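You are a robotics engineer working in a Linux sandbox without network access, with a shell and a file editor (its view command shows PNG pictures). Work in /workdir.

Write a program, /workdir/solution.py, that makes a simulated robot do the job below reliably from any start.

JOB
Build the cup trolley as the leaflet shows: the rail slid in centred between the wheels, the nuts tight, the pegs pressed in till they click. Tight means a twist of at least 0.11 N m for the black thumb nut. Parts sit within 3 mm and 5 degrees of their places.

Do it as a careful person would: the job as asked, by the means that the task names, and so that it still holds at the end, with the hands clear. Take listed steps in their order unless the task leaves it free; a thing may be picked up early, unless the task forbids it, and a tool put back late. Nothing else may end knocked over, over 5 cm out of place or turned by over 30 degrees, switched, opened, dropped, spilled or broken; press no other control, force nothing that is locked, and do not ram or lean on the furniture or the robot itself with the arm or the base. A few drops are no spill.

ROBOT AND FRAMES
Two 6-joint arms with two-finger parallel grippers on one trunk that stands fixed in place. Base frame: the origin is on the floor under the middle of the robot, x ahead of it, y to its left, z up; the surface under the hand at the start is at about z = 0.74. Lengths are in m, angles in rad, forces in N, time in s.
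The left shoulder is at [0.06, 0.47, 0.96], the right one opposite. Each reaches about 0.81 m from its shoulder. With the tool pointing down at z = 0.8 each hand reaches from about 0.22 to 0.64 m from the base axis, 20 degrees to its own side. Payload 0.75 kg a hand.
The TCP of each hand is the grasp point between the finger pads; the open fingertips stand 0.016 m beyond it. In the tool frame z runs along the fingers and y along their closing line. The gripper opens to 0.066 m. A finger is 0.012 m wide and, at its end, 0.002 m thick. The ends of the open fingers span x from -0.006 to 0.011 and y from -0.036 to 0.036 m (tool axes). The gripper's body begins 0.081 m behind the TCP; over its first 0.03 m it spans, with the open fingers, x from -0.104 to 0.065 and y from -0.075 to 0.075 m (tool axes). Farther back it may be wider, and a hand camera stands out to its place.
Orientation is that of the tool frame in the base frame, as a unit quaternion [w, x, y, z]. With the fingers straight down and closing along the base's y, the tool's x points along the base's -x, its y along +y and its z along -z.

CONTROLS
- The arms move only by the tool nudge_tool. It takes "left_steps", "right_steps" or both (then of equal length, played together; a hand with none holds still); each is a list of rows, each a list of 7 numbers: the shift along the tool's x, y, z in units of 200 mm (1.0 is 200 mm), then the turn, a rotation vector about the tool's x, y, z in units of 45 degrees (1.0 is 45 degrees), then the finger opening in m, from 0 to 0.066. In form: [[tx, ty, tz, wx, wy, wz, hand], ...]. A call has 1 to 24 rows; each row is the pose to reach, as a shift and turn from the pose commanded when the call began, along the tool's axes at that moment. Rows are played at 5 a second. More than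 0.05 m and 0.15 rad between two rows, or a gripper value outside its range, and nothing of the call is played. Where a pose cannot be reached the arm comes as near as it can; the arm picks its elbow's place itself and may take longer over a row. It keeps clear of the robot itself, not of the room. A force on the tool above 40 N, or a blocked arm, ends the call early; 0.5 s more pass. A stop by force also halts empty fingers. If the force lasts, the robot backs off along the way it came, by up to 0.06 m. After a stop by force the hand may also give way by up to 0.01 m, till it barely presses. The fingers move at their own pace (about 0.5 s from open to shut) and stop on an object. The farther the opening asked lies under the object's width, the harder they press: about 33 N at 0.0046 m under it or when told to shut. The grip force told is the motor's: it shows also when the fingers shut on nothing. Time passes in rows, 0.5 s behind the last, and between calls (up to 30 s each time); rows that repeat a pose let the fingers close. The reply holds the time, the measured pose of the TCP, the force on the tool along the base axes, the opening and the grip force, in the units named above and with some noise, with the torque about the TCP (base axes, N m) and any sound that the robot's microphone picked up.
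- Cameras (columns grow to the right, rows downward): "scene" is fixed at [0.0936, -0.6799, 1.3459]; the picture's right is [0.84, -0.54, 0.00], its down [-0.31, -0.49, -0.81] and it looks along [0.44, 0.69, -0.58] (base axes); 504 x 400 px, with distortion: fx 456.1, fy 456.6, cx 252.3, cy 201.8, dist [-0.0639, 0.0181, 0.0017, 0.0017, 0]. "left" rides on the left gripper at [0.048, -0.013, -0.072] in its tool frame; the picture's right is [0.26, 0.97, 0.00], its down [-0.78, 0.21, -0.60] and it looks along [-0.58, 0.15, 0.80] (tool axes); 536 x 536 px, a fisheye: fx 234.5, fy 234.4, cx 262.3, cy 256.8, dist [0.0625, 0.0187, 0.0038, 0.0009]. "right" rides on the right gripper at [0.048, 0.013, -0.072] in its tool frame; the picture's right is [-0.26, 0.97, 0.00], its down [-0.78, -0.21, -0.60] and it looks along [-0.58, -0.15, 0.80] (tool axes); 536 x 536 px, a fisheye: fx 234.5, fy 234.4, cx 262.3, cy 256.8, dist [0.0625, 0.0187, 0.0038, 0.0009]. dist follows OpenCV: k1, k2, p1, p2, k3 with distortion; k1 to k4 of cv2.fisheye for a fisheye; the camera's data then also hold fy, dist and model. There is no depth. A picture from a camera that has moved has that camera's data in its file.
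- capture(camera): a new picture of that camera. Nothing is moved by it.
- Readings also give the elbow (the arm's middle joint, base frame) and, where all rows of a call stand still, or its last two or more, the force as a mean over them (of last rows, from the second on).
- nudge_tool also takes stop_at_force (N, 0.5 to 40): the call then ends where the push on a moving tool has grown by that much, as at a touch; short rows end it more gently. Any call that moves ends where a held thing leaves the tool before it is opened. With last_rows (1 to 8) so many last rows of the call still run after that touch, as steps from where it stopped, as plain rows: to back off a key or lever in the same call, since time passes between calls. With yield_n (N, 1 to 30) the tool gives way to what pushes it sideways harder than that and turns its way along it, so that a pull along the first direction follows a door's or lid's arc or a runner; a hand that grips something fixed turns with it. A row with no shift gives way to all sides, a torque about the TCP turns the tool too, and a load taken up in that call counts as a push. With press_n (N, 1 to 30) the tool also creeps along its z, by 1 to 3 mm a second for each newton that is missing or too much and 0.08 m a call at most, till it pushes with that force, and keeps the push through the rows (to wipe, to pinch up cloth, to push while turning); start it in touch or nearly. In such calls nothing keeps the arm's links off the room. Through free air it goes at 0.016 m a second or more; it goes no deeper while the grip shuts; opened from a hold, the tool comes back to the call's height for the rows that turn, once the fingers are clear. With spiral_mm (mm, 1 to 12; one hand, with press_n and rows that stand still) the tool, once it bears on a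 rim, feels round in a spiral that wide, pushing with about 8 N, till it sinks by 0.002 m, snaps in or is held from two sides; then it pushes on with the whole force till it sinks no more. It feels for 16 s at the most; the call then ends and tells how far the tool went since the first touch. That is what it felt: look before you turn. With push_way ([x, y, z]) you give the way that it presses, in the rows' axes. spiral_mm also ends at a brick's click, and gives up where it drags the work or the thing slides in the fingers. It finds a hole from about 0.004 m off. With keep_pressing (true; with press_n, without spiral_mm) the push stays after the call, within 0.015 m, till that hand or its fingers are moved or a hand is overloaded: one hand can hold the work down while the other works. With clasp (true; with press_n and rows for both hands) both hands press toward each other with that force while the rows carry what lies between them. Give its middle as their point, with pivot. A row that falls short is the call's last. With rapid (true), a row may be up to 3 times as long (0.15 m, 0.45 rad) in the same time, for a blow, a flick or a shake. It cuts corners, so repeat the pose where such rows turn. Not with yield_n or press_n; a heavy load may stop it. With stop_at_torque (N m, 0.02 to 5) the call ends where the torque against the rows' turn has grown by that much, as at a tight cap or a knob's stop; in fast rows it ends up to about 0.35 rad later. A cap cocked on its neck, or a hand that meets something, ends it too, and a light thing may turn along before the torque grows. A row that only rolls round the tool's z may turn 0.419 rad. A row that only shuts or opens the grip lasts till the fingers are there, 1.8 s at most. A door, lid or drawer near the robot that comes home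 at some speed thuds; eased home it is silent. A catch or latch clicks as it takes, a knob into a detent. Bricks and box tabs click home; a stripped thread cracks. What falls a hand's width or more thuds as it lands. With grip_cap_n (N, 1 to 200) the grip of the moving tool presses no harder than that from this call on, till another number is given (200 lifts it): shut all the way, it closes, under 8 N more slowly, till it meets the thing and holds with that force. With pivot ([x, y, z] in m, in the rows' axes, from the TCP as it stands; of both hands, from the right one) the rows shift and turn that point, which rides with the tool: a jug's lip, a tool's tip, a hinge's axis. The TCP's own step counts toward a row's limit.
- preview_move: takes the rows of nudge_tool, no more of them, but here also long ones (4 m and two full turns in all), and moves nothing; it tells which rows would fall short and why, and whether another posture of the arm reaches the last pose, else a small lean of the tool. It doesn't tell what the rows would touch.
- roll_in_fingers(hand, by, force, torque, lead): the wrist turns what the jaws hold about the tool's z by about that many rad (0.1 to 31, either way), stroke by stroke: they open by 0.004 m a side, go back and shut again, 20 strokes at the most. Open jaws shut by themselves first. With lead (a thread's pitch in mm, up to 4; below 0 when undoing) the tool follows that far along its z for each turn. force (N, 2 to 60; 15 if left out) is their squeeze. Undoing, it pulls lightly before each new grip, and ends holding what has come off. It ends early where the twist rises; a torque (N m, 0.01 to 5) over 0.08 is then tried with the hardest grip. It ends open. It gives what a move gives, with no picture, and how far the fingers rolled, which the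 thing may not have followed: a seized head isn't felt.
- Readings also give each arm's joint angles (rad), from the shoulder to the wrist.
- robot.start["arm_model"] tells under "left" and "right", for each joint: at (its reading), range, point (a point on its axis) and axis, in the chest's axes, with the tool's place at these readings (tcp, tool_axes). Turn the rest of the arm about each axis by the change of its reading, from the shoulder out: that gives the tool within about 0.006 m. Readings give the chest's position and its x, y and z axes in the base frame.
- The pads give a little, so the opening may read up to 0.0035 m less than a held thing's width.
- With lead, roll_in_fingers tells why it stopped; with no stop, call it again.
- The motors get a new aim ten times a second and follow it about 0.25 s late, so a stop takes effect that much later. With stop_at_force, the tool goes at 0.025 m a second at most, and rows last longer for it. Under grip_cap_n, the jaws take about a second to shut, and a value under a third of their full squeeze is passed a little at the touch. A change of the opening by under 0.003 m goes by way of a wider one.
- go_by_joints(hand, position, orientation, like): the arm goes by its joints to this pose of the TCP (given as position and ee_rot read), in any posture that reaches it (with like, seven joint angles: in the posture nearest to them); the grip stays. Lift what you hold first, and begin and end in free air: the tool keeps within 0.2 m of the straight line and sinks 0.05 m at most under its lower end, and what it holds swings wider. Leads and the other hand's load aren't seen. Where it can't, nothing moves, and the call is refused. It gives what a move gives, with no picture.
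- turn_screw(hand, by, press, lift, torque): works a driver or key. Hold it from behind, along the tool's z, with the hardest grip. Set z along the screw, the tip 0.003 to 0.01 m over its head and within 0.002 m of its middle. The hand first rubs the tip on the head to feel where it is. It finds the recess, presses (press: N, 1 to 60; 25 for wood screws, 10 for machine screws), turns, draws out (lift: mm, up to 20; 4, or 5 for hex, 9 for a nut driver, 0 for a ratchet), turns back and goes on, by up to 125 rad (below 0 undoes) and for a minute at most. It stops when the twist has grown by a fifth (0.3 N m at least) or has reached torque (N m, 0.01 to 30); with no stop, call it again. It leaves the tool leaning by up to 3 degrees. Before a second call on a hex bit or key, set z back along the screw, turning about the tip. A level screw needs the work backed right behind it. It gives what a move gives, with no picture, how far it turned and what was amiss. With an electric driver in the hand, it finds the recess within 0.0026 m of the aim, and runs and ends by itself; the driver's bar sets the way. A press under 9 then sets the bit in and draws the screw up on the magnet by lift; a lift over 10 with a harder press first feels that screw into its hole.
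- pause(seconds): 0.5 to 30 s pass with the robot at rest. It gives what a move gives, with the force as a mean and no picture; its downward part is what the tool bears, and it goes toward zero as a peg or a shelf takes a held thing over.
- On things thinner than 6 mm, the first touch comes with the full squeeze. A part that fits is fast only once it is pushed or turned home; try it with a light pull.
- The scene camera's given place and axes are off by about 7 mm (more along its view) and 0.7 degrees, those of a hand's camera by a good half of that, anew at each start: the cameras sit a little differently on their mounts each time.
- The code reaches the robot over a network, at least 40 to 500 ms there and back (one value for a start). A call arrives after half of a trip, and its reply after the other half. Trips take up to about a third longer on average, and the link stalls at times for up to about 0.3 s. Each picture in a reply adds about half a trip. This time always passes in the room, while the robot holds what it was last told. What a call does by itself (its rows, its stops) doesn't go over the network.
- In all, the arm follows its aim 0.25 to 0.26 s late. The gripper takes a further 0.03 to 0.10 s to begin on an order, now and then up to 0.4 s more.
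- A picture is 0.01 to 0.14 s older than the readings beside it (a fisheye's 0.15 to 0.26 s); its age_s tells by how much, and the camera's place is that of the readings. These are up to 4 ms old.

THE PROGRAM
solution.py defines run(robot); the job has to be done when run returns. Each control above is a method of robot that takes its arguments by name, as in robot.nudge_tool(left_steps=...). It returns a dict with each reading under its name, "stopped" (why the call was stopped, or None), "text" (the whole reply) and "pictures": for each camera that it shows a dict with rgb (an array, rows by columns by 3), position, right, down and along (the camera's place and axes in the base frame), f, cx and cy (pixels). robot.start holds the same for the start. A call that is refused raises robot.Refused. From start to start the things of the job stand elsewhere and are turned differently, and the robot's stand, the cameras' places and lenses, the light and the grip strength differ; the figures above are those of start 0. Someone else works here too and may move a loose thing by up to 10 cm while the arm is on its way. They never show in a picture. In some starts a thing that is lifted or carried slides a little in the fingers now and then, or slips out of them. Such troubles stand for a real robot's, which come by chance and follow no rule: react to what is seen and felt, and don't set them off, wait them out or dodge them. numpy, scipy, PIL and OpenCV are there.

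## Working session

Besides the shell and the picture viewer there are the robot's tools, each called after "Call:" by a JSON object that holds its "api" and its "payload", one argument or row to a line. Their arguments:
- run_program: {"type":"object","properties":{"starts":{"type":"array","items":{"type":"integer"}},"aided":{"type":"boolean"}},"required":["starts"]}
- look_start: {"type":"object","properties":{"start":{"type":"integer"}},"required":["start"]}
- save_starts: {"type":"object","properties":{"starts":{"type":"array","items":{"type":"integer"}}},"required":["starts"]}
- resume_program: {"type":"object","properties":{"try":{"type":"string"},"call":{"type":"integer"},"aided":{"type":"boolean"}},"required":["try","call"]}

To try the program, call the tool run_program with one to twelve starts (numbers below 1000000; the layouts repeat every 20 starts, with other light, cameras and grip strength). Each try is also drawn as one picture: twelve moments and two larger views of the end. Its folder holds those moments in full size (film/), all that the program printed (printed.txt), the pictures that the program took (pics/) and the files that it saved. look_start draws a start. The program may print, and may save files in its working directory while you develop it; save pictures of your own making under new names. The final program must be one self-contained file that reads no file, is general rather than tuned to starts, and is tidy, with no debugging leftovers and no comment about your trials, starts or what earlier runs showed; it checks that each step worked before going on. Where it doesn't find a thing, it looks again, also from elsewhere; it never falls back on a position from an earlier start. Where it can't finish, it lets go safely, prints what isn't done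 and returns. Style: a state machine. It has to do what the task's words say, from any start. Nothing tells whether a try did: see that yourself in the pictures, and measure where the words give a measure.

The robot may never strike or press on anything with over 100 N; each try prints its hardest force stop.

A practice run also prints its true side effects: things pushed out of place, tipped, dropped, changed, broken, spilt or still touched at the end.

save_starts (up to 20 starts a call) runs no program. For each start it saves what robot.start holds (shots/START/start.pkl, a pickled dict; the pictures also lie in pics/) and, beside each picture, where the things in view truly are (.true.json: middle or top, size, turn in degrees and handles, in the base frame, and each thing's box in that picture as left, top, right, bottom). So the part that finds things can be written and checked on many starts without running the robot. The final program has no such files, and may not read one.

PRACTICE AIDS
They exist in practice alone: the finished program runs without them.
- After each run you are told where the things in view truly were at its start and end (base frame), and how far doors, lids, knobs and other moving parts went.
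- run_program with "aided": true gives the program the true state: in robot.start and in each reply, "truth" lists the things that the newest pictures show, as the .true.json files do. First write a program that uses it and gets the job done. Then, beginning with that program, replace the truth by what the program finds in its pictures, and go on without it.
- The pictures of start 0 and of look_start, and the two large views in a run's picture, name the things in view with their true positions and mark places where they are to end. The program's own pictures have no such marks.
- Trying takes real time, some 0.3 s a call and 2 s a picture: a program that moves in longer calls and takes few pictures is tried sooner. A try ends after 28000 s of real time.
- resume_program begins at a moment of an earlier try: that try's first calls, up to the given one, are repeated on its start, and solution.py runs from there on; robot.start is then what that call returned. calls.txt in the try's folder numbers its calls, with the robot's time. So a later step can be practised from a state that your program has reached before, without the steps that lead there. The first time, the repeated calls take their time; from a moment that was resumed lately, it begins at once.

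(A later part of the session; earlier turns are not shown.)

```bash
cd /workdir; cat src/hands.py; cat src/kit.py; tail -20 mock/log0.txt
```

```text
from plan import *


# ---------------------------------------------------------------- looking, picking and putting

LOOKOUTS = [  # x, y to the hand's own side, z, and the tool's tilt and turn in degrees
    (0.28, 0.33, 0.97, 0, -45), (0.37, 0.33, 0.97, 0, 20), (0.52, 0.29, 0.97, 5, 0), (0.50, 0.10, 0.97, 15, 35), (0.36, 0.07, 0.96, 5, 0)]
ASIDES = [(0, 0, 0, 0, 0), (-0.03, 0.06, 0.02, 0, -35), (0.01, -0.02, -0.04, 5, 18)]
PLAY = {  # how far a part may have moved in the fingers, in mm and degrees along the tool's axes: as a rule, and after a slip
    "rail": ((0.05, 0.4, 0.05, 0.02, 1.5, 0.7), (4, 0.5, 4, 0.02, 10, 3)),
    "deck": ((2, 0.5, 1, 1, 2, 2), (4, 0.5, 4, 2, 10, 6)),
    "peg": ((0.15, 0.4, 0.05, 0.3, 3, 0.1), (2, 0.5, 3, 0.3, 10, 0.1)),
    "ring": ((1.5, 0.2, 1, 0.1, 0.1, 0.1), (3, 0.2, 3, 0.1, 0.1, 0.1))}


def lookout(hand, x, y, z, tilt=0, turn=0):
    p = (x, y * SIDE[hand], z)
    return pointing(p, bearing(hand, p) + turn * DEG * SIDE[hand], tilt * DEG)


class Hands:
    """What the robot can do with the parts on its table."""

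    def __init__(self, robot):
        self.world = World()
        self.body = Body(robot, self.world)
        self.arms, self.ground = self.body.arms, None
        self.lost, self.misses = None, []

    def things(self):
        return self.world.parts + ([self.ground] if self.ground else [])

    # -- moving about

    def travel(self, arm, T, opening=None):
        """Takes the hand over everything on the table to a pose."""
        if not arm.reaches(T):
            raise Trouble("the hand doesn't reach so far")
        points, margin, step = hand_points(max(arm.width, opening or 0)), 0.02, 0.035
        if arm.held:
            points = np.vstack([points, apply(arm.grasp, underside(arm.held))])
            margin, step = (0.022, 0.03) if arm.held.kind in ROUND else (0.035, 0.02)
        way = way_over(arm.tool, T, arm.hand, points, self.things(), margin, step) if self.ground else line(arm.tool, T, 0.04)
        if opening is not None:
            arm.opening = opening
        if not self.body.follow(arm, way):
            raise Trouble("the arm was stopped on its way")

    def park(self, arm):
        T = lookout(arm.hand, 0.28, 0.42, 0.98)
        if norm(gap(arm.tool, T)[:3]) > 0.05:
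            self.travel(arm, T)

    def use(self, hand):
        """Gives an arm the table to itself."""
        for arm in self.arms.values():
            if arm.hand != hand:
                self.park(arm)
        return self.arms[hand]

    # -- looking

    def look_round(self, aside):
        """Pictures of the whole table from both hands, with the marks of parts in them."""
        views = []
        gc.collect()
        for hand, order in (("right", 1), ("left", -1)):
            arm, seen = self.use(hand), []
            self.body.retrack(arm)
            for place in LOOKOUTS[::order]:
                self.travel(arm, lookout(hand, *np.add(place, aside)), OPEN)
                seen.append(self.body.snap(arm))
            if not self.ground:
                arm.calibration.mount = fit_mount(seen, nominal_mount(hand))
            views += seen[::-order]
        for view in views:
            view.mask_hand(self.world.arms[view.hand].mount, OPEN)
            self.world.locate(view)
            view.colours, plan = colours(view), Plan(view)
            view.marks = [Mark(view, kind, *found) for kind in LOOKS for found in plan.find(kind, LIKELY)]
        return views

    def look_closely(self, xy, *loose):
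        """Pictures of one place from three sides."""
        arm, views = self.use(min(SIDE, key=lambda hand: norm(xy - shoulder(hand)[:2]))), []
        self.body.retrack(arm)
        for aside in ((-0.02, -0.06, 0), (-0.02, 0.06, 0), (-0.09, 0, 0)):
            p = at_height(xy, 0.15) + rot_z(bearing(arm.hand, xy)) @ aside
            poses = [pointing(p, bearing(arm.hand, p), tilt) for tilt in TILTS]
            self.travel(arm, poses[stance_cost(arm.hand, poses, hand_points(OPEN), self.things()).argmin()], OPEN)
            views.append(self.look(arm, *loose))
        return views

    def look(self, arm, *loose):
        """Takes a picture and fits the map to it; loose parts may have shifted a little."""
        world, view = self.world, self.body.snap(arm)
        held = [arm.held] if arm.held else []
        for part in held:
            part.pose = view.tool @ arm.grasp
        for part in loose:
            world.add(part, (3 * MM, 3 * MM, 3 * DEG))
        for peg in [part for part in held + list(loose) if part.kind == "peg"]:
            view.unmask(apply(peg.pose, (0, 0, 61 * MM)), 6 * MM)
        world.solve([view], world.outlines(view, held), (9, 7, 5, 4, 3))
        for outline in world.outlines(view, held):
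            if outline.part in loose and outline.support() < 0.6:
                self.find_again(outline, held)
        outlines = [outline for outline in world.outlines(view, held) if outline.support() > 0.35]
        world.solve([view], outlines, (3, 2, 2))
        world.commit()
        arm.calibration.slip = view.slip
        view.support = {outline.part: outline.support() for outline in outlines}
        if arm.held:
            self.see_held(arm, view)
        return view

    def find_again(self, outline, held):
        """Looks for a part a little farther off, and takes that place if it fits clearly better."""
        world, view, part = self.world, outline.view, outline.part
        before, support = part.pose, outline.support()
        part.pose = outline.search(12 * MM, 14 * DEG * (part.radius > 0.1))[1]
        spread = (3 * MM, 3 * MM, MM, 1e-4, 1e-4, 3 * DEG)
        if fit_alone([view], part, world.parts + held, part.pose, spread, (5, 4, 3, 2)) < support + 0.08:
            part.pose = before
        else:
            part.pose = raised(part.pose, before[2, 3] - part.pose[2, 3])
            world.add(part, (3 * MM, 3 * MM, 3 * DEG))
            world.solve([view], world.outlines(view, held), (5, 4, 3))

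    def see_held(self, arm, view):
        """Finds how the part lies in the fingers: much as before, unless a slip fits the picture clearly better."""
        part, fits = arm.held, []
        pinch = view.tool @ frame((3.5 * MM, 0, (16 - GRIPS[part.kind][3]) * MM))
        steady, slipped = np.array(PLAY.get(part.kind, PLAY["ring"])) * np.repeat((MM, DEG), 3)
        near = [(x, z) for z in (0, -2, 2) for x in (0, -1.5, 1.5, -3, 3)] if part.kind in RINGS else [(0, 0)]
        tries = [(x, z, steady, (5, 4, 3, 3, 2, 2), 0.02 * np.hypot(x, z)) for x, z in near]
        tries += [(x, z, slipped, (12, 9, 7, 5, 4, 3, 2, 2), 0.18) for z in (0, 5) for x in (0, -4, 4)]
        across = -apply(arm.grasp, GRIPS[part.kind][2] * MM * UP)[1] * (part.kind in ROUND)
        for x, z, spread, reaches, doubt in tries:
            aside = np.r_[view.tool[:3, :3] @ (x * MM, across, z * MM), 0, 0, 0]
            part.pose = nudged(view.tool @ arm.grasp, aside)
            support = fit_alone([view], part, [], nudged(pinch, aside), spread, reaches)
            fits.append((support - doubt, support, part.pose))
            if support > 0.8:
                break
        _, view.held, part.pose = max(fits, key=lambda fit: fit[0])
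        if view.held < 0.3 or not self.holds(arm, part.kind):
            raise Trouble(f"the {part.kind} isn't properly in the fingers")
        arm.grasp = inv(view.tool) @ part.pose

    # -- picking and putting

    @staticmethod
    def holds(arm, kind):
        return abs(arm.width - (GRIPS[kind][0] - 1) * MM) < 4 * MM

    def take_hold(self, part, move):
        """Closes the fingers on a part; gives the arm."""
        if move.hand is None:
            raise Trouble(f"no way to move the {part.kind}")
        arm, body = self.use(move.hand), self.body
        body.retrack(arm)
        self.travel(arm, raised(part.pose @ move.grasp, 0.04), opening_for(move.grip))
        view = self.look(arm, part)
        if view.support.get(part, 0) < 0.45 and len(Outline(view, part, self.world.parts).P) > 15:
            self.misses.append(Part(part.kind, part.pose))
            raise Trouble(f"the {part.kind} isn't where it was")
        T = part.pose @ move.grasp
        body.follow(arm, line(arm.tool, raised(T, 0.025)) + line(raised(T, 0.025), T, 0.007))
        body.reach(arm, T, 1.3 * MM, 1.2 * MM, 4)
        print("   at", gap(T, arm.tool)[:3] / MM)  # dev
        body.grip(arm, 0, 2)
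        if part.kind not in RINGS:
            self.look(arm, part)
        self.world.remove(part)
        arm.held, arm.grip, arm.grasp = part, move.grip, inv(arm.tool) @ part.pose
        if not self.holds(arm, move.grip):
            raise Trouble(f"the fingers missed the {part.kind}")
        return arm

    def pick(self, part, move):
        arm = self.take_hold(part, move)
        if part.kind == "deck":
            self.draw_near(arm)
        self.body.lift(arm, 0.03 if part.kind in ROUND else 0.045, 0.008)
        return arm

    def draw_near(self, arm):
        """Slides a heavy part over the table, by the clearest way, to where the arm can lift it."""
        xy, P = arm.held.xy, apply(arm.held.pose, underside(arm.held))
        excess = norm(xy - shoulder(arm.hand)[:2]) - 0.585
        if excess > 0.01:
            ways = [-excess / np.cos(a) * rot_z(bearing(arm.hand, xy) + a)[:, 0] for a in np.arange(-45, 46, 15) * DEG]
            way = max(ways, key=lambda d: min(clearances(np.array([P + d / 2, P + d]), self.things()).min(), 0.01) - 0.1 * norm(d))
            self.body.go(arm, nudged(arm.tool, np.r_[way + 2 * MM * UP, 0, 0, 0]), 0.008, free=False)

    def let_go(self, arm):
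        """Opens the fingers and takes them straight up; the part counts as lost till it is seen in its place."""
        self.lost, arm.held = arm.held, None
        self.lost.pose = arm.tool @ arm.grasp
        self.body.grip(arm, opening_for(arm.grip), 2)
        self.body.lift(arm, 0.04)
        return self.lost

    def put(self, arm, place):
        """Sets the held part down on the table."""
        self.travel(arm, raised(place, 0.04) @ inv(arm.grasp))
        self.body.go(arm, raised(place, -0.5 * MM) @ inv(arm.grasp), 0.006, free=False)
        self.leave(arm)

    def leave(self, arm):
        """Lets go of a part that stands on the table, and looks where it is."""
        part = self.let_go(arm)
        part.pose = on_table(*part.xy, yaw_of(part.pose))
        if self.look(arm, self.world.add(part)).support.get(part, 0) < 0.45:
            raise Trouble(f"the {part.kind} isn't where it was put")
        self.lost = None

    def slide(self, plate, move, way):
        """Pulls the plate over the table, as it is too heavy to lift at arm's length."""
        arm = self.take_hold(plate, move)
        self.body.follow(arm, [T @ inv(arm.grasp) for T in line(plate.pose, way[0], 0.012) + way[1:]], free=False)
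        self.leave(arm)

    def shift(self, part, move):
        self.put(self.pick(part, move), move.goal)
from geo import *


# ---------------------------------------------------------------- the kit, in mm

STUDS = MM * np.array([(56, 26, 0), (56, -26, 0), (-56, 26, 0), (-56, -26, 0)])
PEG_HOLES = MM * np.array([(0, 41, 0), (35.5, -20.5, 0), (-35.5, -20.5, 0)])
PEG_ROW = MM * np.array([-32, 0, 32])
AXLE = Round([(4.94, 11.2), (4.94, 36.3), (4.24, 37)])
THREAD = Round([(2.93, 37), (2.93, 54.9), (2.08, 55.75)])
SHAPES = {
    "plate": Shape(Slab(150.05, 84.04, 8.56, 4.25, 11.2), *[(solid, frame(p)) for p in STUDS for solid in (AXLE, THREAD)]),
    "spacer": Shape(Round([(8.45, 0), (8.45, 8.3)], [(5.3, 8.3), (8.45, 8.3)])),
    "wheel": Shape(Round([(13.3, 1.35), (18, 6.3), (18, 9.7), (13.3, 14.65)]),
                   Round([(10.8, 14.65), (10.8, 15.75)], [(5.43, 15.75)])),
    "rail": Shape(Slab(219.9, 18.95, 0, 0, 20.15)),
    "deck": Shape(Slab(150.5, 102, 9.4, 2, 10.8), Round([(19.8, 10.8), (19.8, 22.7), (18.8, 23.7)]),
                  *[(Round([], [(3.5, 10.8)]), frame(p)) for p in STUDS],
                  *[(Round([], [(3.3, 10.8)]), frame(p)) for p in PEG_HOLES]),
    "nut": Shape(Round([(8.87, 2.3), (9.87, 3.3), (9.87, 12.4), (8.87, 13.4)], [(3.2, 13.4)])),
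    "pad": Shape(Round([(27.8, 0), (27.8, 16.65)])),
    "holder": Shape(Slab(98.6, 38.9, 4.2, 0, 14.4)),
    "peg": Shape(Round([(5.78, 14.2), (5.78, 60.2), (4.2, 62.2)], [(4.2, 62.2)])),
    "spacer top": Shape(Round([], [(5.3, 8.3), (8.45, 8.3)]))}
COUNT = {"plate": 1, "spacer": 4, "wheel": 4, "rail": 1, "deck": 1, "nut": 4, "pad": 1, "holder": 1, "peg": 3}
SEAT = {"spacer": 12, "wheel": 21, "rail": 19, "deck": 38, "nut": 50, "pad": 50, "peg": 36}
RINGS = ("spacer", "wheel", "nut", "pad")
ROUND = RINGS + ("peg",)
63 OK takes 25 steps 46 cpu 68
64 OK takes 24 steps 41 cpu 39
     deck: HEAVY 0.611
     deck: HEAVY 0.610
65 OK takes 24 steps 46 cpu 43
     deck: HEAVY 0.614
66 OK takes 29 steps 46 cpu 80
     deck: HEAVY 0.626
     deck: HEAVY 0.625
67 OK takes 25 steps 45 cpu 39
68 OK takes 26 steps 44 cpu 38
     deck: HEAVY 0.609
69 OK takes 24 steps 42 cpu 37
70 OK takes 25 steps 41 cpu 39
71 OK takes 24 steps 44 cpu 29
72 OK takes 23 steps 42 cpu 30
73 OK takes 26 steps 43 cpu 41
74 OK takes 25 steps 44 cpu 33
75 OK takes 28 steps 49 cpu 87
76 OK takes 21 steps 36 cpu 29
```

```bash
cd /workdir; cp -r src src_ctx10; cat src/motion.py; cat tools/mock.py
```

```text
from survey import *


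# ---------------------------------------------------------------- moving the arms

GIVE = 1e-3 * np.array([3, 5.6, 2.3, 8, 4.5, 70])  # of each joint, in rad for a N m
LAGS = 1e-3 * np.array([  # of each joint, turning forward and backward: unloaded, and by the lean of upper arm, forearm and hand
    [(-2.2, 0, 0, 0), (-8.2, 8.7, 7.3, 3.7), (-2.5, 0, 1.6, -1.1), (-1.5, 0, 0, 0), (-1.6, 0, 0, 4.5), (-2.7, 0, 0, 0)],
    [(2.7, 0, 0, 0), (10.1, 29, 17.5, 5.1), (8.1, 0, 3.9, -1.6), (1.7, 0, 0, 0), (3.9, 0, 0, 6.2), (1.5, 0, 0, 0)]])
LOADS = {"rail": 0.8e-3, "deck": 2.4e-3}


class Trouble(Exception):
    """A step that didn't work out, but may be tried again."""


def line(A, B, step=0.03, turn=0.12):
    """Poses on the straight way from A to B, without A."""
    d = gap(A, B)
    n = int(max(1, np.ceil(norm(d[:3]) / step), np.ceil(norm(d[3:]) / turn)))
    return [nudged(A, d * k / n) for k in range(1, n + 1)]


def twisted(poses, point, angle):
    """The same poses, turned to and fro about the upright through a point."""
    swings = angle * np.sin(np.linspace(0, np.pi * max(1, round(len(poses) / 4)), len(poses) + 1)[1:])
    return [frame(point) @ frame(R=rot_z(swing)) @ frame(-point) @ T for T, swing in zip(poses, swings)]


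def wiggled(T, radius):
    """Poses that lead the fingertips, from the wrist, round a widening spiral about a pose and back to it."""
    sizes, back = np.r_[np.linspace(0.25, 1, 13), np.ones(6), 0.6, 0.3, 0] * radius / HAND, frame((0, 0, -HAND))
    return [T @ back @ frame(R=spin((size * np.cos(k), size * np.sin(k), 0))) @ inv(back) for k, size in enumerate(sizes)]


class Arm:
    """One arm: what it reads, what it was last told, and what it holds."""

    def __init__(self, hand, calibration, reply):
        self.hand, self.calibration = hand, calibration
        self.read(reply)
        self.aim, self.exact, self.opening = self.q.copy(), False, OPEN
        self.learnt = np.zeros((2, 6))
        self.held, self.grip, self.grasp = None, None, None

    def read(self, reply):
        w, x, y, z = reply[self.hand + "_ee_rot"]
        self.q = inverse(self.hand, frame(reply[self.hand + "_position"], Rotation.from_quat([x, y, z, w]).as_matrix()))
        self.width = reply[self.hand + "_grip_width"]
        self.twist = -np.dot(reply[self.hand + "_moment"], forward(self.hand, self.q)[:3, 2])
        self.joints = list(reply[self.hand + "_joint angles"])

    @property
    def tool(self):
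        return self.calibration.tool(self.q)

    def reaches(self, T):
        q = self.calibration.reading(T)
        return np.abs(q - np.clip(q, *LIMITS)).max() < 0.5 * DEG

    def lags(self, q):
        """How far each joint reads from its command while it turns forward, and backward."""
        leans = np.sin([np.pi / 2, q[1] + 0.2, q[1] + q[2], q[1] + q[2] + q[4]])
        levers = np.array([norm(UPPER_ARM) * leans[1], 0]) + FOREARM * leans[2]
        lags = LAGS @ leans + self.learnt
        lags[:, 1:3] += LOADS.get(self.held and self.held.kind, 0) * np.array([[5, 2], [10, 6]]) * levers
        ahead, back = lags
        return (ahead + back) / 2 + np.outer((-0.5, 0.5), np.maximum(back - ahead, 2e-3))

    def commands(self, readings):
        """Joint commands that lead through these readings in spite of friction, and each joint's last way."""
        last, way, out = self.q.copy(), np.zeros(6), []
        for q in readings:
            moving = np.abs(q - last) > 7e-4
            way[moving], last[moving] = np.sign(q - last)[moving], q[moving]
            ahead, back = self.lags(q)
            out.append(last - (ahead + back) / 2 - way * (ahead - back) / 2)
        return out, way

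    def learn(self, q, way):
        """Corrects the lags by how far the joints came to rest from a reading that was meant."""
        miss = np.clip(self.q - q, -0.006, 0.006)
        self.learnt += 0.1 * miss * np.array([way > 0, way < 0])

    def rows(self, commands):
        """The rows of nudge_tool for joint commands."""
        back = inv(forward(self.hand, self.aim))
        steps = [back @ forward(self.hand, command) for command in commands]
        return [[float(v) for v in np.r_[T[:3, 3] / 0.2, turn_of(T[:3, :3]) / (45 * DEG), self.opening]] for T in steps]


class Body:
    """The robot: both arms and their cameras."""

    def __init__(self, robot, world):
        self.robot, self.world = robot, world
        self.arms = {hand: Arm(hand, world.arms[hand], robot.start) for hand in SIDE}
        self.reply, self.clicked = None, False

    def call(self, control, **arguments):
        try:
            self.reply = getattr(self.robot, control)(**arguments)
        except self.robot.Refused as refusal:
            raise Trouble(f"a move was refused ({refusal})")
        heard = " ".join(text for text in self.reply["text"].splitlines() if text.startswith("heard"))
        self.clicked |= "snap" in heard or "click" in heard
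        if heard:  # dev
            print("  ", heard)  # dev
        for arm in self.arms.values():
            arm.read(self.reply)
        return self.reply

    def lose_track(self, arm):
        """After a call that moved the command by itself, that is taken to lie where the arm rests."""
        arm.aim, arm.exact = arm.q - arm.lags(arm.q).mean(0), False

    def retrack(self, arm):
        """Sets the command to a known pose near the present one; needs free air."""
        if not arm.exact:
            aim = arm.q - arm.lags(arm.q).mean(0)
            T = forward(arm.hand, aim)
            x, y, z, w = Rotation.from_matrix(T[:3, :3]).as_quat().tolist()
            self.call("go_by_joints", hand=arm.hand, position=T[:3, 3].tolist(), orientation=[w, x, y, z], like=arm.joints)
            arm.aim, arm.exact = aim, True

    def send(self, arm, commands, **options):
        """Plays joint commands; steps that are too long for a row are split."""
        fine, ahead = [arm.aim], list(np.clip(commands, *LIMITS))
        while ahead:
            d = gap(forward(arm.hand, fine[-1]), forward(arm.hand, ahead[0]))
            if norm(d[:3]) > 0.047 or norm(d[3:]) > 0.142 or np.abs(ahead[0] - fine[-1]).max() > 0.3:
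                ahead.insert(0, (fine[-1] + ahead[0]) / 2)
            else:
                fine.append(ahead.pop(0))
        for k in range(1, len(fine), 24):
            batch = fine[k:k + 24]
            self.call("nudge_tool", **{arm.hand + "_steps": arm.rows(batch)}, **options)
            arm.aim = batch[-1]
            if self.reply["stopped"]:
                self.lose_track(arm)
                if "left the tool" in self.reply["stopped"] and arm.held:
                    raise Trouble(f"the {arm.held.kind} slipped out of the fingers")
                return False
        return True

    def press(self, arm, poses, forces):
        """Leads the tool through true poses while it pushes straight down with a force, or one for each."""
        readings = [arm.calibration.reading(T) for T in poses]
        per_newton = -GIVE * jacobian(arm.hand, readings[-1])[2]
        commands = list(arm.commands(readings)[0] + np.outer(forces, per_newton))
        return self.send(arm, commands + commands[-1:])

    def follow(self, arm, poses, rest=2, free=True, **options):
        """Leads the tool through true poses, and leaves the joints without strain so that they don't creep."""
        readings = [arm.calibration.reading(T) for T in poses]
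        commands, way = arm.commands(readings)
        last = readings[-1]
        done = self.send(arm, commands + commands[-1:] * rest + [last - arm.lags(last).mean(0)] * (rest > 0), **options)
        if done and free and np.abs(arm.q - last).max() > 0.04:
            print("   lost track", (arm.q - last) / MM)  # dev
            self.lose_track(arm)
        elif done and free and rest:
            arm.learn(last, way)
        return done

    def go(self, arm, T, step=0.03, **options):
        if not arm.reaches(T):
            raise Trouble("the hand doesn't reach so far")
        return self.follow(arm, line(arm.tool, T, step), **options)

    def lift(self, arm, height, step=0.012):
        self.follow(arm, line(arm.tool, raised(arm.tool, height), step))

    def reach(self, arm, T, within=0.8 * MM, height=2 * MM, tries=2):
        """Corrects the tool's place till the readings agree with a pose."""
        for _ in range(tries):
            miss = gap(arm.tool, T)
            if norm(miss[:2]) < within and abs(miss[2]) < height and norm(miss[3:]) < 0.8 * DEG:
                break
            self.go(arm, T)

    def roll(self, arm, angle, step=0.4, rest=2, **options):
        """Turns the last joint alone to an angle."""
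        turns = np.linspace(0, angle - arm.aim[5], int(abs(angle - arm.aim[5]) / step) + 2)[1:]
        rows = [[0, 0, 0, 0, 0, float(turn / (45 * DEG)), arm.opening] for turn in turns]
        self.call("nudge_tool", **{arm.hand + "_steps": rows + rows[-1:] * rest}, **options)
        arm.aim = np.r_[arm.aim[:5], angle]
        if self.reply["stopped"]:
            self.lose_track(arm)

    def grip(self, arm, opening, rows=1, **options):
        arm.opening = float(np.clip(opening, 0, OPEN))
        return self.send(arm, [arm.aim] * rows, **options)

    def snap(self, arm):
        """A picture from the hand's camera, placed by the arm's calibration."""
        view = View(self.robot.capture(camera=arm.hand)["pictures"][arm.hand])
        view.hand, view.slip, view.opening = arm.hand, np.zeros(6), arm.width
        arm.q = view.q = inverse(arm.hand, view.pose @ inv(nominal_mount(arm.hand)))
        view.mask_hand(arm.calibration.mount, arm.width)
        self.world.locate(view)
        return view
"""kinematic mock: perfect perception, random disturbances; flushes out planning dead ends. usage: mock.py seed0 seed1"""
import sys; sys.path.insert(0,'/workdir/src')
import pickle, time, io, collections, json, contextlib
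import job as J, hands as Hm, motion as M
from job import *
np.set_printoptions(linewidth=200,suppress=True,precision=1)
pic=json.load(open('/workdir/start0/pics/000_left.json')); pic['rgb']=np.zeros((536,536,3),np.uint8)
class FBody(Body):
    def __init__(s,H):
        s.H=H; s.world=H.world; s.clicked=False; s.arms={}
        for h in SIDE:
            a=Arm.__new__(Arm); a.hand=h; a.calibration=H.world.arms[h]; a.q=a.calibration.reading(lookout(h,0.28,0.42,0.98)); a.aim=a.q.copy()
            a.exact=True; a.opening=a.width=OPEN; a.held=a.grip=a.grasp=None; a.twist=0; s.arms[h]=a
    def retrack(s,arm): pass
    def follow(s,arm,poses,rest=2,free=True,**o):
        H=s.H; w=max(arm.opening,arm.width) if not arm.held else arm.width
        if not arm.held and arm.opening>0: arm.width=arm.opening
        pts=hand_points(w); worst={}; short=0; sat=0
        for T in poses:
            arm.q=np.clip(arm.calibration.reading(T),*LIMITS); A=arm.tool; short=max(short,norm(gap(A,T)[:3]))
            if arm.held and arm.held.kind=='deck' and A[2,3]>TABLE+0.045: sat=max(sat,norm(A[:2,3]-shoulder(arm.hand)[:2]))
            for name,P in (('hand',apply(A,pts)),('held',apply(A@arm.grasp,underside(arm.held)) if arm.held else None)):
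                if P is None: continue
                for t in H.things():
                    if isinstance(t,Part) and (norm(t.xy-A[:2,3])>0.3 or name=='held' and (t is H.plate or t.kind=='holder' and arm.held.kind=='peg')): continue
                    d=t.distance(P).min(); k=(name,getattr(t,'kind','ground'))
                    if d<worst.get(k,9): worst[k]=d
                worst[(name,'table')]=min(worst.get((name,'table'),9),P[:,2].min()-TABLE+(name=='held')*0.002)
        arm.aim=arm.q.copy()
        fn=[f.function for f in __import__('inspect').stack(0)[1:5]]
        for k,d in worst.items():
            if d<-0.5*MM and not (k==('hand','plate') and H.state in('nuts','tighten','centre_rail')and d>-3*MM): H.note(f'HIT {k} {d/MM:.0f} {arm.hand} {fn}')
        if short>3*MM: H.note(f'SHORT {short/MM:.0f} {arm.hand} {fn}')
        if sat>0.605: H.note(f'HEAVY {sat:.3f}')
        return True
    def press(s,arm,poses,forces):
        s.follow(arm,poses[:-1]+[raised(poses[-1],-1.5*MM)]); s.clicked=True; return True
    def roll(s,arm,angle,**o): arm.q[5]=arm.aim[5]=angle; arm.twist=1
    def grip(s,arm,opening,rows=1): arm.opening=opening; arm.width=opening or (GRIPS[s.H.next_grip][0]-1)*MM
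class V(View): pass
class Mock(Job):
    def __init__(s,seed):
        s.rng=rng=np.random.default_rng(seed); W,G=pickle.load(open(f'/workdir/maps/{seed%20}.pkl','rb')); s.G=G
        if not W.of_kind('holder'):
            h=W.add(Part('holder',on_table(0.292,0.175,100*DEG)))
            for x in PEG_ROW: W.add(Part('peg',h.pose@frame((x,0,0))))
        for p in W.parts: p.shape=SHAPES[p.kind]; p.joined=[]
        for a in W.arms.values(): a.errors=rng.multivariate_normal(np.zeros(8),a.prior())*0.7; a.slip=np.zeros(6)
        s.world=W; s.body=FBody(s); s.arms=s.body.arms; s.ground=None; s.lost=None; s.misses=[]
        s.state,s.steps='survey',0; s.plate=s.station=s.way=None; s.history=[]; s.troubles=[]; s.loose_nut=None; s.turned=0; s.unclicked=0
        s.notes=[]; s.takes=0; s.moved=set(rng.integers(1,22,2)); s.next_grip='nut'; s.log=[]
    def note(s,t):
        t=f'{s.state}: {t}'
        if t not in s.notes: s.notes.append(t)
    def look_round(s,aside):
        for hand,order in (('right',1),('left',-1)):
            arm=s.use(hand)
            for place in LOOKOUTS[::order]: s.travel(arm,lookout(hand,*np.add(place,aside)),OPEN)
        return []
    def look(s,arm,*loose):
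        v=V(pic); v.hand=arm.hand; v.support=collections.defaultdict(float,{p:0.9 for p in loose}); v.pose=arm.tool@arm.calibration.mount; v.mask_hand(arm.calibration.mount,arm.width)
        if arm.held: arm.held.pose=arm.tool@arm.grasp
        return v
    def take_hold(s,part,move):
        s.takes+=1; s.next_grip=move.grip
        if s.takes in s.moved and move.hand and not part.joined:
            group=[part] if part.kind!='peg' else s.world.of_kind('holder')+s.world.of_kind('peg'); p=group[0]; others=[o for o in s.world.parts if o not in group]
            for _ in range(60):
                d=np.r_[rot_z(s.rng.uniform(0,7))[:2,0]*s.rng.uniform(0.04,0.1),0,0,0,0]; T=nudged(p.pose,d); P=apply(T,underside(p))
                if min(o.distance(P).min() for o in others)>0.012 and s.G.cells(s.G.inside,P[:,:2]).min()>0.01 and P[:,0].min()>0.24:
                    for g in group: g.pose=nudged(g.pose,d)
                    s.log.append(f'moved {p.kind} {p.xy*1e3}'); raise Trouble('MOVED')
        arm=super().take_hold(part,move); T=arm.tool
        s.log.append(f'take {part.kind} {part.xy*1e3} {arm.hand[0]} {move.grip} c{move.cost:.0f} t{np.arccos(min(1,-T[2,2]))/DEG:.0f}'); return arm
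    def jolt(s,xy,yaw): s.plate.pose=nudged(s.plate.pose,np.r_[s.rng.normal(0,xy*MM,2),0,0,0,s.rng.normal(0,yaw*DEG)])
    def slide(s,plate,move,way): super().slide(plate,move,way); s.jolt(2,12 if move.grip=='axle' else 3); s.log.append(f'slid {plate.xy*1e3} {yaw_of(plate.pose)/DEG:.0f} st {s.station[:2,3]*1e3} {yaw_of(s.station)/DEG:.0f}')
    def build_in(s,kind,seat): super().build_in(kind,seat); s.jolt(0.7,0.8)
    def find_on(s,view,kind,seat,most): return 0.9,np.zeros(3)
    def right_way_round(s,view,seat): return seat@frame(R=rot_z(np.pi*s.rng.integers(2)))
    def rail_offset(s,view): return s.plate.has('rail')[0][0,3]
    def centre_rail(s): s.next_grip='rail'; return super().centre_rail()
    def tighten(s):
        s.next_grip='nut'; r=super().tighten(); s.jolt(0.7,2); return r
    def lean_of(s,*a): return 0
def one(seed):
    H=Mock(seed); J.survey=lambda world,views,wanted,trolley,misses:H.G; t=time.process_time(); out=io.StringIO()
    with contextlib.redirect_stdout(out):
        while H.state!='done':
            n=len(out.getvalue()); st=H.state; H.step()
            for l in out.getvalue()[n:].splitlines():
                if l.startswith(st+':') or l.startswith(('not done','Traceback','  File')): H.log.append(l); 'MOVED' in l or H.notes.append(l)
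    print(seed,'OK' if 'trolley is built' in out.getvalue() else 'FAIL',f'takes {H.takes} steps {H.steps} cpu {time.process_time()-t:.0f}',flush=True)
    for n in H.notes[:14]: print('    ',n,flush=True)
    open(f'/workdir/mock/{seed}.txt','w').write('\n'.join(H.log)+'\n'); return H
if __name__=='__main__':
    for seed in range(int(sys.argv[1]),int(sys.argv[2])): one(seed)
```

```bash
cd /workdir; cat src/world.py src/survey.py
```

```text
from kin import *


# ---------------------------------------------------------------- what is known of the table

SLIP = np.array([0.7 * MM] * 3 + [0.15 * DEG] * 3)
LOOSE = np.array([0.03, 0.03, 0.3])


class Part:
    """A thing of the kit, or several that are joined."""

    def __init__(self, kind, pose):
        self.kind, self.pose, self.shape = kind, pose, SHAPES[kind]
        self.joined = []
        self.radius = 0.125 if kind in ("plate", "deck", "rail") else 0.06 if kind in ("holder", "peg") else 0.03

    @property
    def xy(self):
        return self.pose[:2, 3]

    def join(self, kind, place):
        self.joined.append((kind, place))
        self.shape = self.shape.joined(SHAPES[kind], place)

    def take_off(self, kind):
        """Takes the last joined part of a kind off again; gives its place."""
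        joined, self.joined, self.shape = self.joined, [], SHAPES[self.kind]
        last = joined.pop(max(k for k, (other, _) in enumerate(joined) if other == kind))
        for other in joined:
            self.join(*other)
        return last[1]

    def has(self, kind):
        """The places of the joined parts of a kind."""
        return [place for other, place in self.joined if other == kind]

    def turn_round(self):
        """Names the other end of a long part its front."""
        half, joined = frame(R=rot_z(np.pi)), self.joined
        self.pose, self.joined, self.shape = self.pose @ half, [], SHAPES[self.kind]
        for kind, place in joined:
            self.join(kind, half @ place)

    def state(self):
        return np.r_[self.xy, yaw_of(self.pose)]

    def distance(self, P):
        return self.shape.distance(apply(inv(self.pose), P))

    def covers(self, mark, view):
        """Whether a mark of a view lies on this part."""
        eye, spot = apply(inv(self.pose), [view.pose[:3, 3], mark.pose()[:3, 3] + mark.P[0, 2] * UP])
        return self.shape.hides((eye + (spot - eye) * eye[2] / (eye[2] - spot[2]))[None], eye, -3 * MM)[0]


class Outline:
    """The edge points of a part that a view shows."""

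    def __init__(self, view, part, others=(), spacing=2.5):
        self.view, self.part = view, part
        eye = view.pose[:3, 3]
        step = spacing * norm(part.pose[:3, 3] - eye) / view.focal[0]
        P, T = part.shape.contour(apply(inv(part.pose), eye), step)
        W = apply(part.pose, P)
        keep = view.shows(view.pixels(W))
        for other in others:
            if other is not part and keep.any() and self.may_hide(other, W[keep], eye):
                back = inv(other.pose)
                keep[keep] = ~other.shape.hides(apply(back, W[keep]), apply(back, eye), -0.5 * MM)
        self.P, self.T = P[keep], T[keep]

    @staticmethod
    def may_hide(other, W, eye):
        return norm(np.cross(unit(W - eye), other.pose[:3, 3] - eye)).min() < other.radius + 0.01

    def project(self):
        return self.view.project(inv(self.view.pose) @ self.part.pose, self.P, self.T)

    def measure(self, reach):
        """World points, their normals in the picture, the edges' offsets from them, and weights."""
        px, normal = self.project()
        offset, strength = self.view.edge_offsets(px, normal, reach)
        w = 4 * ramp(strength, 1.5, 9) / (1 + (3 * offset / reach) ** 2) ** 2 * min(1, np.sqrt(30 / len(px)))
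        return apply(self.part.pose, self.P), normal, offset, w

    def search(self, shift, turn):
        """The part's pose, within a level shift and turn, that puts most points on edges; before it, its score."""
        view, pose, best = self.view, self.part.pose, (-1, None)
        side = np.linspace(-shift, shift, 21)
        shifts = np.stack(np.meshgrid(side, side, [0]), -1).reshape(-1, 1, 3)
        every = slice(None, None, 1 + len(self.P) // 120)
        for a in np.linspace(-turn, turn, 1 + 2 * int(turn / DEG)):
            seen = inv(view.pose) @ pose @ frame(R=rot_z(a))
            normal = view.project(seen, self.P[every], self.T[every])[1]
            px = view.lens(apply(seen, self.P[every]) + shifts @ view.pose[:3, :3])
            score = np.mean(np.sqrt(np.minimum(view.contrast(px, normal), 10)) * view.shows(px), 1)
            if score.max() > best[0]:
                best = (score.max(), nudged(pose, np.r_[shifts[score.argmax(), 0], 0, 0, a]))
        return best

    def support(self):
        """The share of the points that lie on an edge."""
        if len(self.P) < 8:
            return 0.0
        offset, strength = self.view.edge_offsets(*self.project(), 2)
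        return float(np.mean(ramp(strength, 1.5, 4) * ramp(np.abs(offset), 1.4, 0.7)))


def fit_alone(views, part, others, pivot, spread, reaches):
    """Fits one part's whole pose to views; spread tells, in a frame on the part, how far it may have moved."""
    axes = block_diag(pivot[:3, :3], pivot[:3, :3])
    known = axes @ np.diag(np.asarray(spread, float) ** -2) @ axes.T
    start, fixed = pivot, inv(pivot) @ part.pose
    for reach in reaches:
        H, b = known, -known @ gap(start, pivot)
        for outline in [Outline(view, part, others) for view in views]:
            if len(outline.P) >= 8:
                W, normal, offset, w = outline.measure(reach)
                g = outline.view.pull(W, normal)
                J = np.c_[g, np.cross(W - pivot[:3, 3], g)]
                H, b = H + J.T @ (w[:, None] * J), b + J.T @ (w * offset)
        pivot = nudged(pivot, np.linalg.solve(H, b))
        part.pose = pivot @ fixed
    return np.mean([Outline(view, part, others).support() for view in views])


class Mark:
    """Where a view's colours showed a part."""

    def __init__(self, view, kind, score, pose):
        self.view, self.kind, self.score, self.part = view, kind, score, None
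        size, height, turns = LOOKS[kind]
        self.P = MM * np.array([(x * size[0] / 3, 0, height) for x in ((-1, 1) if turns else (0,))])
        self.rays = unit(apply(inv(view.pose) @ pose, self.P))

    def pose(self):
        """The part's place by the view's present pose."""
        eye, D = self.view.pose[:3, 3], self.rays @ self.view.pose[:3, :3].T
        W = eye + D * ((TABLE + self.P[0, 2] - eye[2]) / D[:, 2:])
        return on_table(*W.mean(0)[:2], np.arctan2(*(W[-1] - W[0])[1::-1]))

    def measure(self, reach):
        W, px = apply(self.part.pose, self.P), self.view.lens(self.rays)
        miss = min((px[::way] - self.view.pixels(W) for way in (1, -1)), key=np.linalg.norm)
        w = (0.1 if len(W) > 1 else 1.0) / (1 + (norm(miss) / reach) ** 2)
        return np.repeat(W, 2, 0), np.tile(np.eye(2), (len(W), 1)), miss.ravel(), np.repeat(w, 2)


class World:
    """The parts on the table and both arms' errors, estimated together from the pictures."""

    def __init__(self):
        self.arms = {hand: Calibration(hand) for hand in SIDE}
        self.parts = []
        self.cov = block_diag(*[arm.prior() for arm in self.arms.values()])
        self.mean, self.fitted = self.state(), None

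    def state(self):
        return np.concatenate([arm.errors for arm in self.arms.values()] + [part.state() for part in self.parts])

    def slot(self, part):
        return 16 + 3 * self.parts.index(part) + np.arange(3)

    def of_kind(self, kind):
        return [part for part in self.parts if part.kind == kind]

    def add(self, part, spread=LOOSE):
        """Puts a part on the map at its present pose, or anew if it is there already."""
        if part in self.parts:
            self.remove(part)
        self.parts.append(part)
        self.mean, self.cov = np.r_[self.mean, part.state()], block_diag(self.cov, np.diag(np.square(spread)))
        return part

    def remove(self, part):
        keep = np.delete(np.arange(len(self.mean)), self.slot(part))
        self.mean, self.cov = self.mean[keep], self.cov[np.ix_(keep, keep)]
        self.parts.remove(part)

    def locate(self, view):
        arm = self.arms[view.hand]
        view.tool = arm.tool(view.q, view.slip)
        view.pose = view.tool @ arm.mount

    def solve(self, views, clues, reaches):
        """Fits arms, parts and the views' own small errors to marks or outlines."""
        n, known = len(self.mean), np.linalg.inv(self.cov)
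        prior = block_diag(known, *[np.diag(SLIP ** -2)] * len(views))
        joints = [jacobian(v.hand, v.q) @ self.arms[v.hand].effects(v.q) for v in views]
        for reach in reaches:
            drift = self.state() - self.mean
            drift[18::3] = wrapped(drift[18::3])
            H, b = prior.copy(), -prior @ np.concatenate([drift] + [view.slip for view in views])
            for clue in clues:
                view, part, k = clue.view, clue.part, views.index(clue.view)
                W, normal, offset, w = clue.measure(reach)
                g = view.pull(W, normal)
                by_tool = -np.c_[g, np.cross(W - view.tool[:3, 3], g)]
                J = np.c_[by_tool @ joints[k], g[:, :2], np.cross(W - part.pose[:3, 3], g)[:, 2], by_tool]
                at = np.r_[8 * list(SIDE).index(view.hand) + np.arange(8), self.slot(part), n + 6 * k + np.arange(6)]
                H[np.ix_(at, at)] += J.T @ (w[:, None] * J)
                b[at] += J.T @ (w * offset)
            x = np.linalg.solve(H, b)
            for arm, step in zip(self.arms.values(), x[:16].reshape(2, 8)):
                arm.errors = arm.errors + step
            for part, step in zip(self.parts, x[16:n].reshape(-1, 3)):
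                part.pose = nudged(part.pose, np.r_[step[:2], 0, 0, 0, step[2]])
            for view, step in zip(views, x[n:].reshape(-1, 6)):
                view.slip = view.slip + step
                self.locate(view)
            self.fitted = H

    def commit(self):
        """Takes the last fit as what is known from now on."""
        n = len(self.mean)
        wander = np.r_[np.full(16, 0.01 * DEG), np.tile([0.05 * MM, 0.05 * MM, 0.03 * DEG], len(self.parts))]
        self.mean, self.cov = self.state(), np.linalg.inv(self.fitted)[:n, :n] + np.diag(wander ** 2)

    def outlines(self, view, held=()):
        """The outlines of all parts that a view shows well enough."""
        eye = view.pose[:3, 3]
        near = [part for part in self.parts if norm(part.pose[:3, 3] - eye) < 0.45]
        found = [Outline(view, part, self.parts + list(held)) for part in near]
        return [outline for outline in found if len(outline.P) >= 8]
from world import *


# ---------------------------------------------------------------- the first look round

SURE, LIKELY = 0.8, 0.62


def pair_up(world, marks, search, gate):
    """Gives each mark the part that it shows, after the common shift that explains most marks."""
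    places = [mark.pose()[:2, 3] for mark in marks]
    offers = [(k, part, part.xy - places[k]) for k, mark in enumerate(marks) for part in world.of_kind(mark.kind)
              if norm(part.xy - places[k]) < search + 3 * gate]
    best, chosen = -1, {}
    for anchor, _, shift in [o for o in offers if norm(o[2]) < search] + [(None, None, np.zeros(2))]:
        pairs, worth = {}, -(norm(shift) / max(search, MM)) ** 2 / 2
        for k, part, d in sorted(offers, key=lambda o: norm(o[2] - shift)):
            slack = gate * (2.5 if LOOKS[part.kind][2] else 1)
            slack += 0 if anchor is None else 0.08 * norm(places[k] - places[anchor])
            if norm(d - shift) < slack and k not in pairs and part not in pairs.values():
                pairs[k] = part
                worth += marks[k].score ** 3 * (1 - (norm(d - shift) / slack) ** 2 / 2)
        if worth > best:
            best, chosen = worth, pairs
    for k, mark in enumerate(marks):
        mark.part = chosen.get(k)


def map_marks(world, views, search):
    """Puts on the map whatever the views' colours show, one view after the other."""
    def fit(reaches):
        world.solve(views, [mark for view in views for mark in view.marks if mark.part], reaches)

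    def adopt(view):
        for mark in view.marks:
            if mark.part is None and mark.score > SURE:
                mark.part = world.add(Part(mark.kind, mark.pose()), 3 * LOOSE)

    for view in views:
        for mark in view.marks:
            mark.part = None
    for view in views:
        pair_up(world, [mark for mark in view.marks if mark.score > SURE - 0.1], search, 0.009)
        fit((20, 10, 5))
        pair_up(world, view.marks, 0, 0.009)
        adopt(view)
        fit((5, 3))
    for _ in range(2):
        for part in world.parts[::-1]:
            twins = [other for other in world.of_kind(part.kind) if other is not part]
            if any(norm(other.xy - part.xy) < 0.8 * MM * LOOKS[part.kind][0][1] for other in twins):
                world.remove(part)
        for view in views:
            pair_up(world, view.marks, 0, 0.009)
        fit((4, 3, 2))


def tape_line(views):
    """The yellow tape that marks off the other kit, as y at x = 0.45 and its slope."""
    xy = bench_grid((0.25, 0.2), (0.68, 0.6))
    seen, tape = np.zeros((2,) + xy.shape[:2])
    for view in views:
        px = view.pixels(at_height(xy, 0))
        seen += view.shows(px)
        tape += view.shows(px) * classes(view.sample(view.colours, px))["tape"]
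    tape = cv2.blur(tape / np.maximum(seen, 1), (5, 1))
    lines = []
    for slope in np.arange(-0.3, 0.31, 0.02):
        steps = np.round(slope * (xy[:, 0, 0] - 0.45) / CELL).astype(int)
        along = np.mean([np.roll(row, -step) for row, step in zip(tape, steps)], 0)
        lines.append((along.max(), xy[0, along.argmax(), 1], slope))
    strength, y, slope = max(lines)
    return (y, slope) if strength > 0.25 else (BENCH[1, 1], 0.0)


class Ground:
    """Where the table was seen bare, and how high what stands elsewhere may be."""

    def __init__(self, views):
        self.xy = bench_grid()
        votes = np.zeros(self.xy.shape[:2])
        for view in views:
            px = view.pixels(at_height(self.xy, 0))
            look = classes(view.sample(view.colours, px))
            near = norm(at_height(self.xy, 0) - view.pose[:3, 3]) < 0.55
            votes = np.maximum(votes, view.shows(px) * near * np.maximum(look["table"], look["tape"]))
        self.bare = cv2.medianBlur((votes > 0.6).astype(np.uint8), 3)
        self.tape = tape_line(views)

    def cells(self, image, xy):
        at = np.clip(np.round((xy - BENCH[0]) / CELL).astype(int), 0, np.array(image.shape) - 1)
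        return image[at[..., 0], at[..., 1]]

    def bare_round(self, part):
        """The share of bare table round a part."""
        P = at_height(bench_grid(part.xy - 0.13, part.xy + 0.13, 3 * MM), 0)
        return self.cells(self.bare, P[np.abs(part.distance(P) - 10 * MM) < 4 * MM][:, :2]).mean()

    def raise_walls(self, parts):
        """What is neither bare table nor a part, far back or beyond the tape, is taken to stand tall."""
        covered = np.min([part.distance(at_height(self.xy, 0)) for part in parts], 0) < 8 * MM
        self.table = cv2.morphologyEx(self.bare | covered, cv2.MORPH_CLOSE, np.ones((7, 7), np.uint8))
        self.inside = CELL * cv2.distanceTransform(np.uint8(self.table * (self.ours(self.xy) > 0)), cv2.DIST_L2, 5)
        before = self.table[np.abs(self.xy[:, 0, 0] - 0.42) < 0.14].mean(0) > 0.6
        back = (self.table == 0) & (self.xy[..., 0] > 0.56) & (self.ours(self.xy) > -0.1) & (before | (self.xy[..., 1] > 0))
        run = np.zeros(back.shape, np.float32)
        for k in range(1, len(run)):
            run[k] = back[k] * (run[k - 1] + CELL)
        walls = np.maximum(np.minimum(2.5 * run, 0.22), 0.07 * (self.table == 0) * (self.ours(self.xy) < 0))
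        self.walls = cv2.dilate(walls.astype(np.float32), np.ones((3, 11), np.uint8))

    def distance(self, P):
        """How far points lie over the leaflet and the other kit."""
        walls = self.cells(self.walls, P[..., :2])
        return np.where(walls > 0, P[..., 2] - TABLE - walls, np.inf)

    def ours(self, xy):
        """How far points lie on this side of the tape."""
        return self.tape[0] + self.tape[1] * (xy[..., 0] - 0.45) - xy[..., 1]


def worth(part, views, outlines, known, misses):
    """How sure it is that a part is what it seems: by colour, or by its outline if it was known; less where a close look missed it."""
    scores = sorted(mark.score for view in views for mark in view.marks if mark.part is part)[::-1] + [0, 0]
    support = sorted(outline.support() for outline in outlines if outline.part is part)[::-1] + [0, 0]
    by_colour = (0.7 * scores[0] + 0.3 * scores[1]) * (0.5 + 0.3 * support[0] + 0.2 * support[1])
    missed = sum(miss.kind == part.kind and norm(miss.xy - part.xy) < 0.015 for miss in misses)
    return max(by_colour, 0.75 * support[1] * (part in known)) * 0.8 ** missed


def sift(world, worths, wanted, trolley):
    """Keeps the surest parts of each kind, and none that lies within a larger one."""
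    kept = []
    for kind in ("plate", "deck", "rail", "holder", "pad", "wheel", "nut", "spacer"):
        for part in sorted(world.of_kind(kind), key=worths.get, reverse=True):
            part.worth = worths[part]  # dev
            if part in trolley or (worths[part] > 0.5 and sum(other.kind == kind for other in kept) < wanted[kind]
                                   and all(other.distance(part.pose[:3, 3]) > 4 * MM for other in kept)):
                kept.append(part)
            else:
                world.remove(part)


def find_pegs(world, views, count):
    """Puts on the map the pegs that stand in the holder."""
    pegs = [Part("peg", holder.pose @ frame((x, 0, 0))) for holder in world.of_kind("holder") for x in PEG_ROW]
    support = {peg: max(outline.support() * ramp(len(outline.P), 10, 35) for outline in (Outline(view, peg, pegs) for view in views))
               for peg in pegs}
    for peg in sorted(pegs, key=support.get, reverse=True)[:count]:
        print(f"   peg {support[peg]:.2f}")  # dev
        if support[peg] > 0.4:
            world.add(peg, (2 * MM, 2 * MM, 0.1))


def survey(world, views, wanted, trolley, misses):
    """Finds the loose parts, the trolley if it is begun, and the arms' errors in views from above; gives the ground."""
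    for part in world.of_kind("peg"):
        world.remove(part)
    known = world.parts[:]
    for part in known:
        world.add(part, (5 * MM, 5 * MM, 5 * DEG))
    for view in views:
        view.marks = [mark for mark in view.marks if not any(part.covers(mark, view) for part in trolley)]
    map_marks(world, views, 0.01 if known else 0.07)
    ground = Ground(views)
    for part in world.parts[:]:
        if part not in known and (ground.ours(part.xy) < -0.13 or ground.bare_round(part) < 0.6):
            world.remove(part)
    for reaches in ((5, 4, 3), (3, 2, 2), (2, 2)):
        outlines = [outline for view in views for outline in world.outlines(view)]
        marks = [mark for view in views for mark in view.marks if mark.part in world.parts]
        world.solve(views, outlines + marks, reaches)
        if reaches[0] == 3:
            worths = {part: worth(part, views, outlines, known, misses) for part in world.parts}
            sift(world, {part: worths[part] * (0.8 if ground.ours(part.xy) < -15 * MM else 1) for part in worths}, wanted, trolley)
    world.commit()
    ground.raise_walls(world.parts)
    find_pegs(world, views, wanted["peg"])
    return ground


def likeness(view, part):
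    """Whether a view shows a part's own colour within its outline, from 0 to 1."""
    P = Outline(view, part).P
    if len(P) < 8:
        return 0.0
    middle = (0, 0, P[:, 2].mean())
    look = classes(view.sample(view.colours, view.pixels(apply(part.pose, middle + 0.82 * (P - middle)))))
    own = {"nut": "dark", "pad": "wood", "deck": "blue", "peg": "yellow"}.get(part.kind)
    return ramp(np.mean(look[own] if own else look["grey"] * (1 - 0.8 * look["dark"])), 0.1, 0.4)


def hunt(views, part, others):
    """Finds where a part that fell has come to rest, by edges that the other parts don't explain; gives the support."""
    for view in views:
        view.colours = colours(view)
        view.strike_out(np.vstack([view.pixels(apply(other.pose, Outline(view, other, others, 1).P)) for other in others]))
    far, turn = (0.096, 0) if part.kind in ROUND else (0.024, 10 * DEG)
    leans = [(0, 0)] if part.kind in ROUND else [(0, 0), (0, 0.1), (0, -0.1)] + [(0.2, 0), (-0.2, 0)] * (part.kind == "deck")
    offers, fits, R = [], [], rot_z(yaw_of(part.pose))
    for xy in bench_grid(part.xy - far, part.xy + far + MM, 0.024).reshape(-1, 2):
        near = min(other.distance(at_height(xy, 0)) for other in others) < part.radius
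        for height in np.arange(0, 0.051, 0.0125)[:5 if near else 1]:
            for lean in leans[:None if height else 1]:
                part.pose = frame(at_height(xy, height), R @ spin((*lean, 0)))
                for outline in [Outline(view, part) for view in views[:2]]:
                    if len(outline.P) > 15:
                        score, pose = outline.search(12 * MM, turn)
                        offers.append((score * (0.5 + likeness(outline.view, Part(part.kind, pose))), pose))
    for _, pose in sorted(offers, key=lambda offer: -offer[0])[:25]:
        part.pose = pose
        fit_alone(views, part, others, pose, np.repeat((6 * MM, 10 * DEG), 3), (9, 7, 5, 4, 3, 3, 2, 2))
        fits.append((np.mean([Outline(view, part).support() * likeness(view, part) for view in views]) * part.pose[2, 2], part.pose))
    support, part.pose = max(fits, key=lambda fit: fit[0], default=(0, part.pose))
    return support
```

```bash
cd /workdir; grep -n FAIL -A4 mock/log0.txt | head -60; cat /tmp/m1.py; tail -12 mock/26.txt; tail -12 mock/17.txt; tail -12 mock/37.txt
```

```text
2:1 FAIL takes 0 steps 7 cpu 4
3-     survey: can't find the peg
4-     survey: can't find the peg
5-     survey: can't find the peg
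6-     survey: can't find the peg
--
33:17 FAIL takes 18 steps 45 cpu 181
34-     nuts: no way to bring the nut
35-     nuts: no way to bring the nut
36-     nuts: no way to bring the nut
37-     nuts: no way to bring the nut
--
45:20 FAIL takes 18 steps 58 cpu 44
46-     pad: no way to bring the pad
47-     pad: no way to bring the pad
48-     pad: no way to bring the pad
49-     pad: no way to bring the pad
--
54:21 FAIL takes 0 steps 7 cpu 4
55-     survey: can't find the peg
56-     survey: can't find the peg
57-     survey: can't find the peg
58-     survey: can't find the peg
--
70:26 FAIL takes 22 steps 53 cpu 213
71-     deck: HEAVY 0.625
72-     deck: HEAVY 0.624
73-     nuts: no way to bring the nut
74-     nuts: no way to bring the nut
--
95:37 FAIL takes 18 steps 48 cpu 191
96-     deck: HEAVY 0.620
97-     deck: HEAVY 0.621
98-     nuts: no way to bring the nut
99-     nuts: no way to bring the nut
--
110:41 FAIL takes 0 steps 7 cpu 4
111-     survey: can't find the peg
112-     survey: can't find the peg
113-     survey: can't find the peg
114-     survey: can't find the peg
--
147:61 FAIL takes 0 steps 7 cpu 4
148-     survey: can't find the peg
149-     survey: can't find the peg
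150-     survey: can't find the peg
151-     survey: can't find the peg
import sys; sys.path.insert(0,'/workdir/tools')
from mock import *
import mock
seed=int(sys.argv[1]); H=Mock(seed); J.survey=lambda *a:H.G
with contextlib.redirect_stdout(io.StringIO()) as out:
    while H.state!='done' and 'no way' not in out.getvalue(): H.step()
H.body.H=None
pickle.dump((H.world,H.G,H.plate,H.station,H.way),open(f'/tmp/m{seed}.pkl','wb'))
print(H.plate.xy,yaw_of(H.plate.pose)/DEG,[(p.kind,(p.xy*1e3).round()) for p in H.world.parts])
seat=H.free_seats('nut',STUDS)[0]; goal=H.plate.pose@seat; print('goal',goal[:3,3]*1e3,[norm(goal[:2,3]-shoulder(h)[:2]).round(3) for h in SIDE])
for h in SIDE: print(h,stance_costs(h,'nut',goal,[H.G],TILTS[:1]).min(),stance_costs(h,'nut',goal,H.things(),TILTS[:1]).min())
take nut [397.4 122.3] l nut c2 t0
take nut [460.7  95.6] l nut c4 t18
take nut [460. -40.] r nut c4 t0
nuts: no way to bring the nut
nuts: no way to bring the nut
nuts: no way to bring the nut
nuts: no way to bring the nut
nuts: no way to bring the nut
nuts: no way to bring the nut
nuts: no way to bring the nut
nuts: no way to bring the nut
not done: 1 x nut, 1 x pad, 3 x peg
nuts: MOVED
take nut [419.9 161.6] l nut c3 t0
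take nut [422.6  -8.6] r nut c4 t0
nuts: no way to bring the nut
nuts: no way to bring the nut
nuts: no way to bring the nut
nuts: no way to bring the nut
nuts: no way to bring the nut
nuts: no way to bring the nut
nuts: no way to bring the nut
nuts: no way to bring the nut
not done: 1 x nut, 1 x pad, 3 x peg
take nut [443.6 165.4] l nut c2 t0
take nut [436.5 250.7] l nut c3 t0
take nut [422.6  -8.6] r nut c4 t0
nuts: no way to bring the nut
nuts: no way to bring the nut
nuts: no way to bring the nut
nuts: no way to bring the nut
nuts: no way to bring the nut
nuts: no way to bring the nut
nuts: no way to bring the nut
nuts: no way to bring the nut
not done: 1 x nut, 1 x pad, 3 x peg
```

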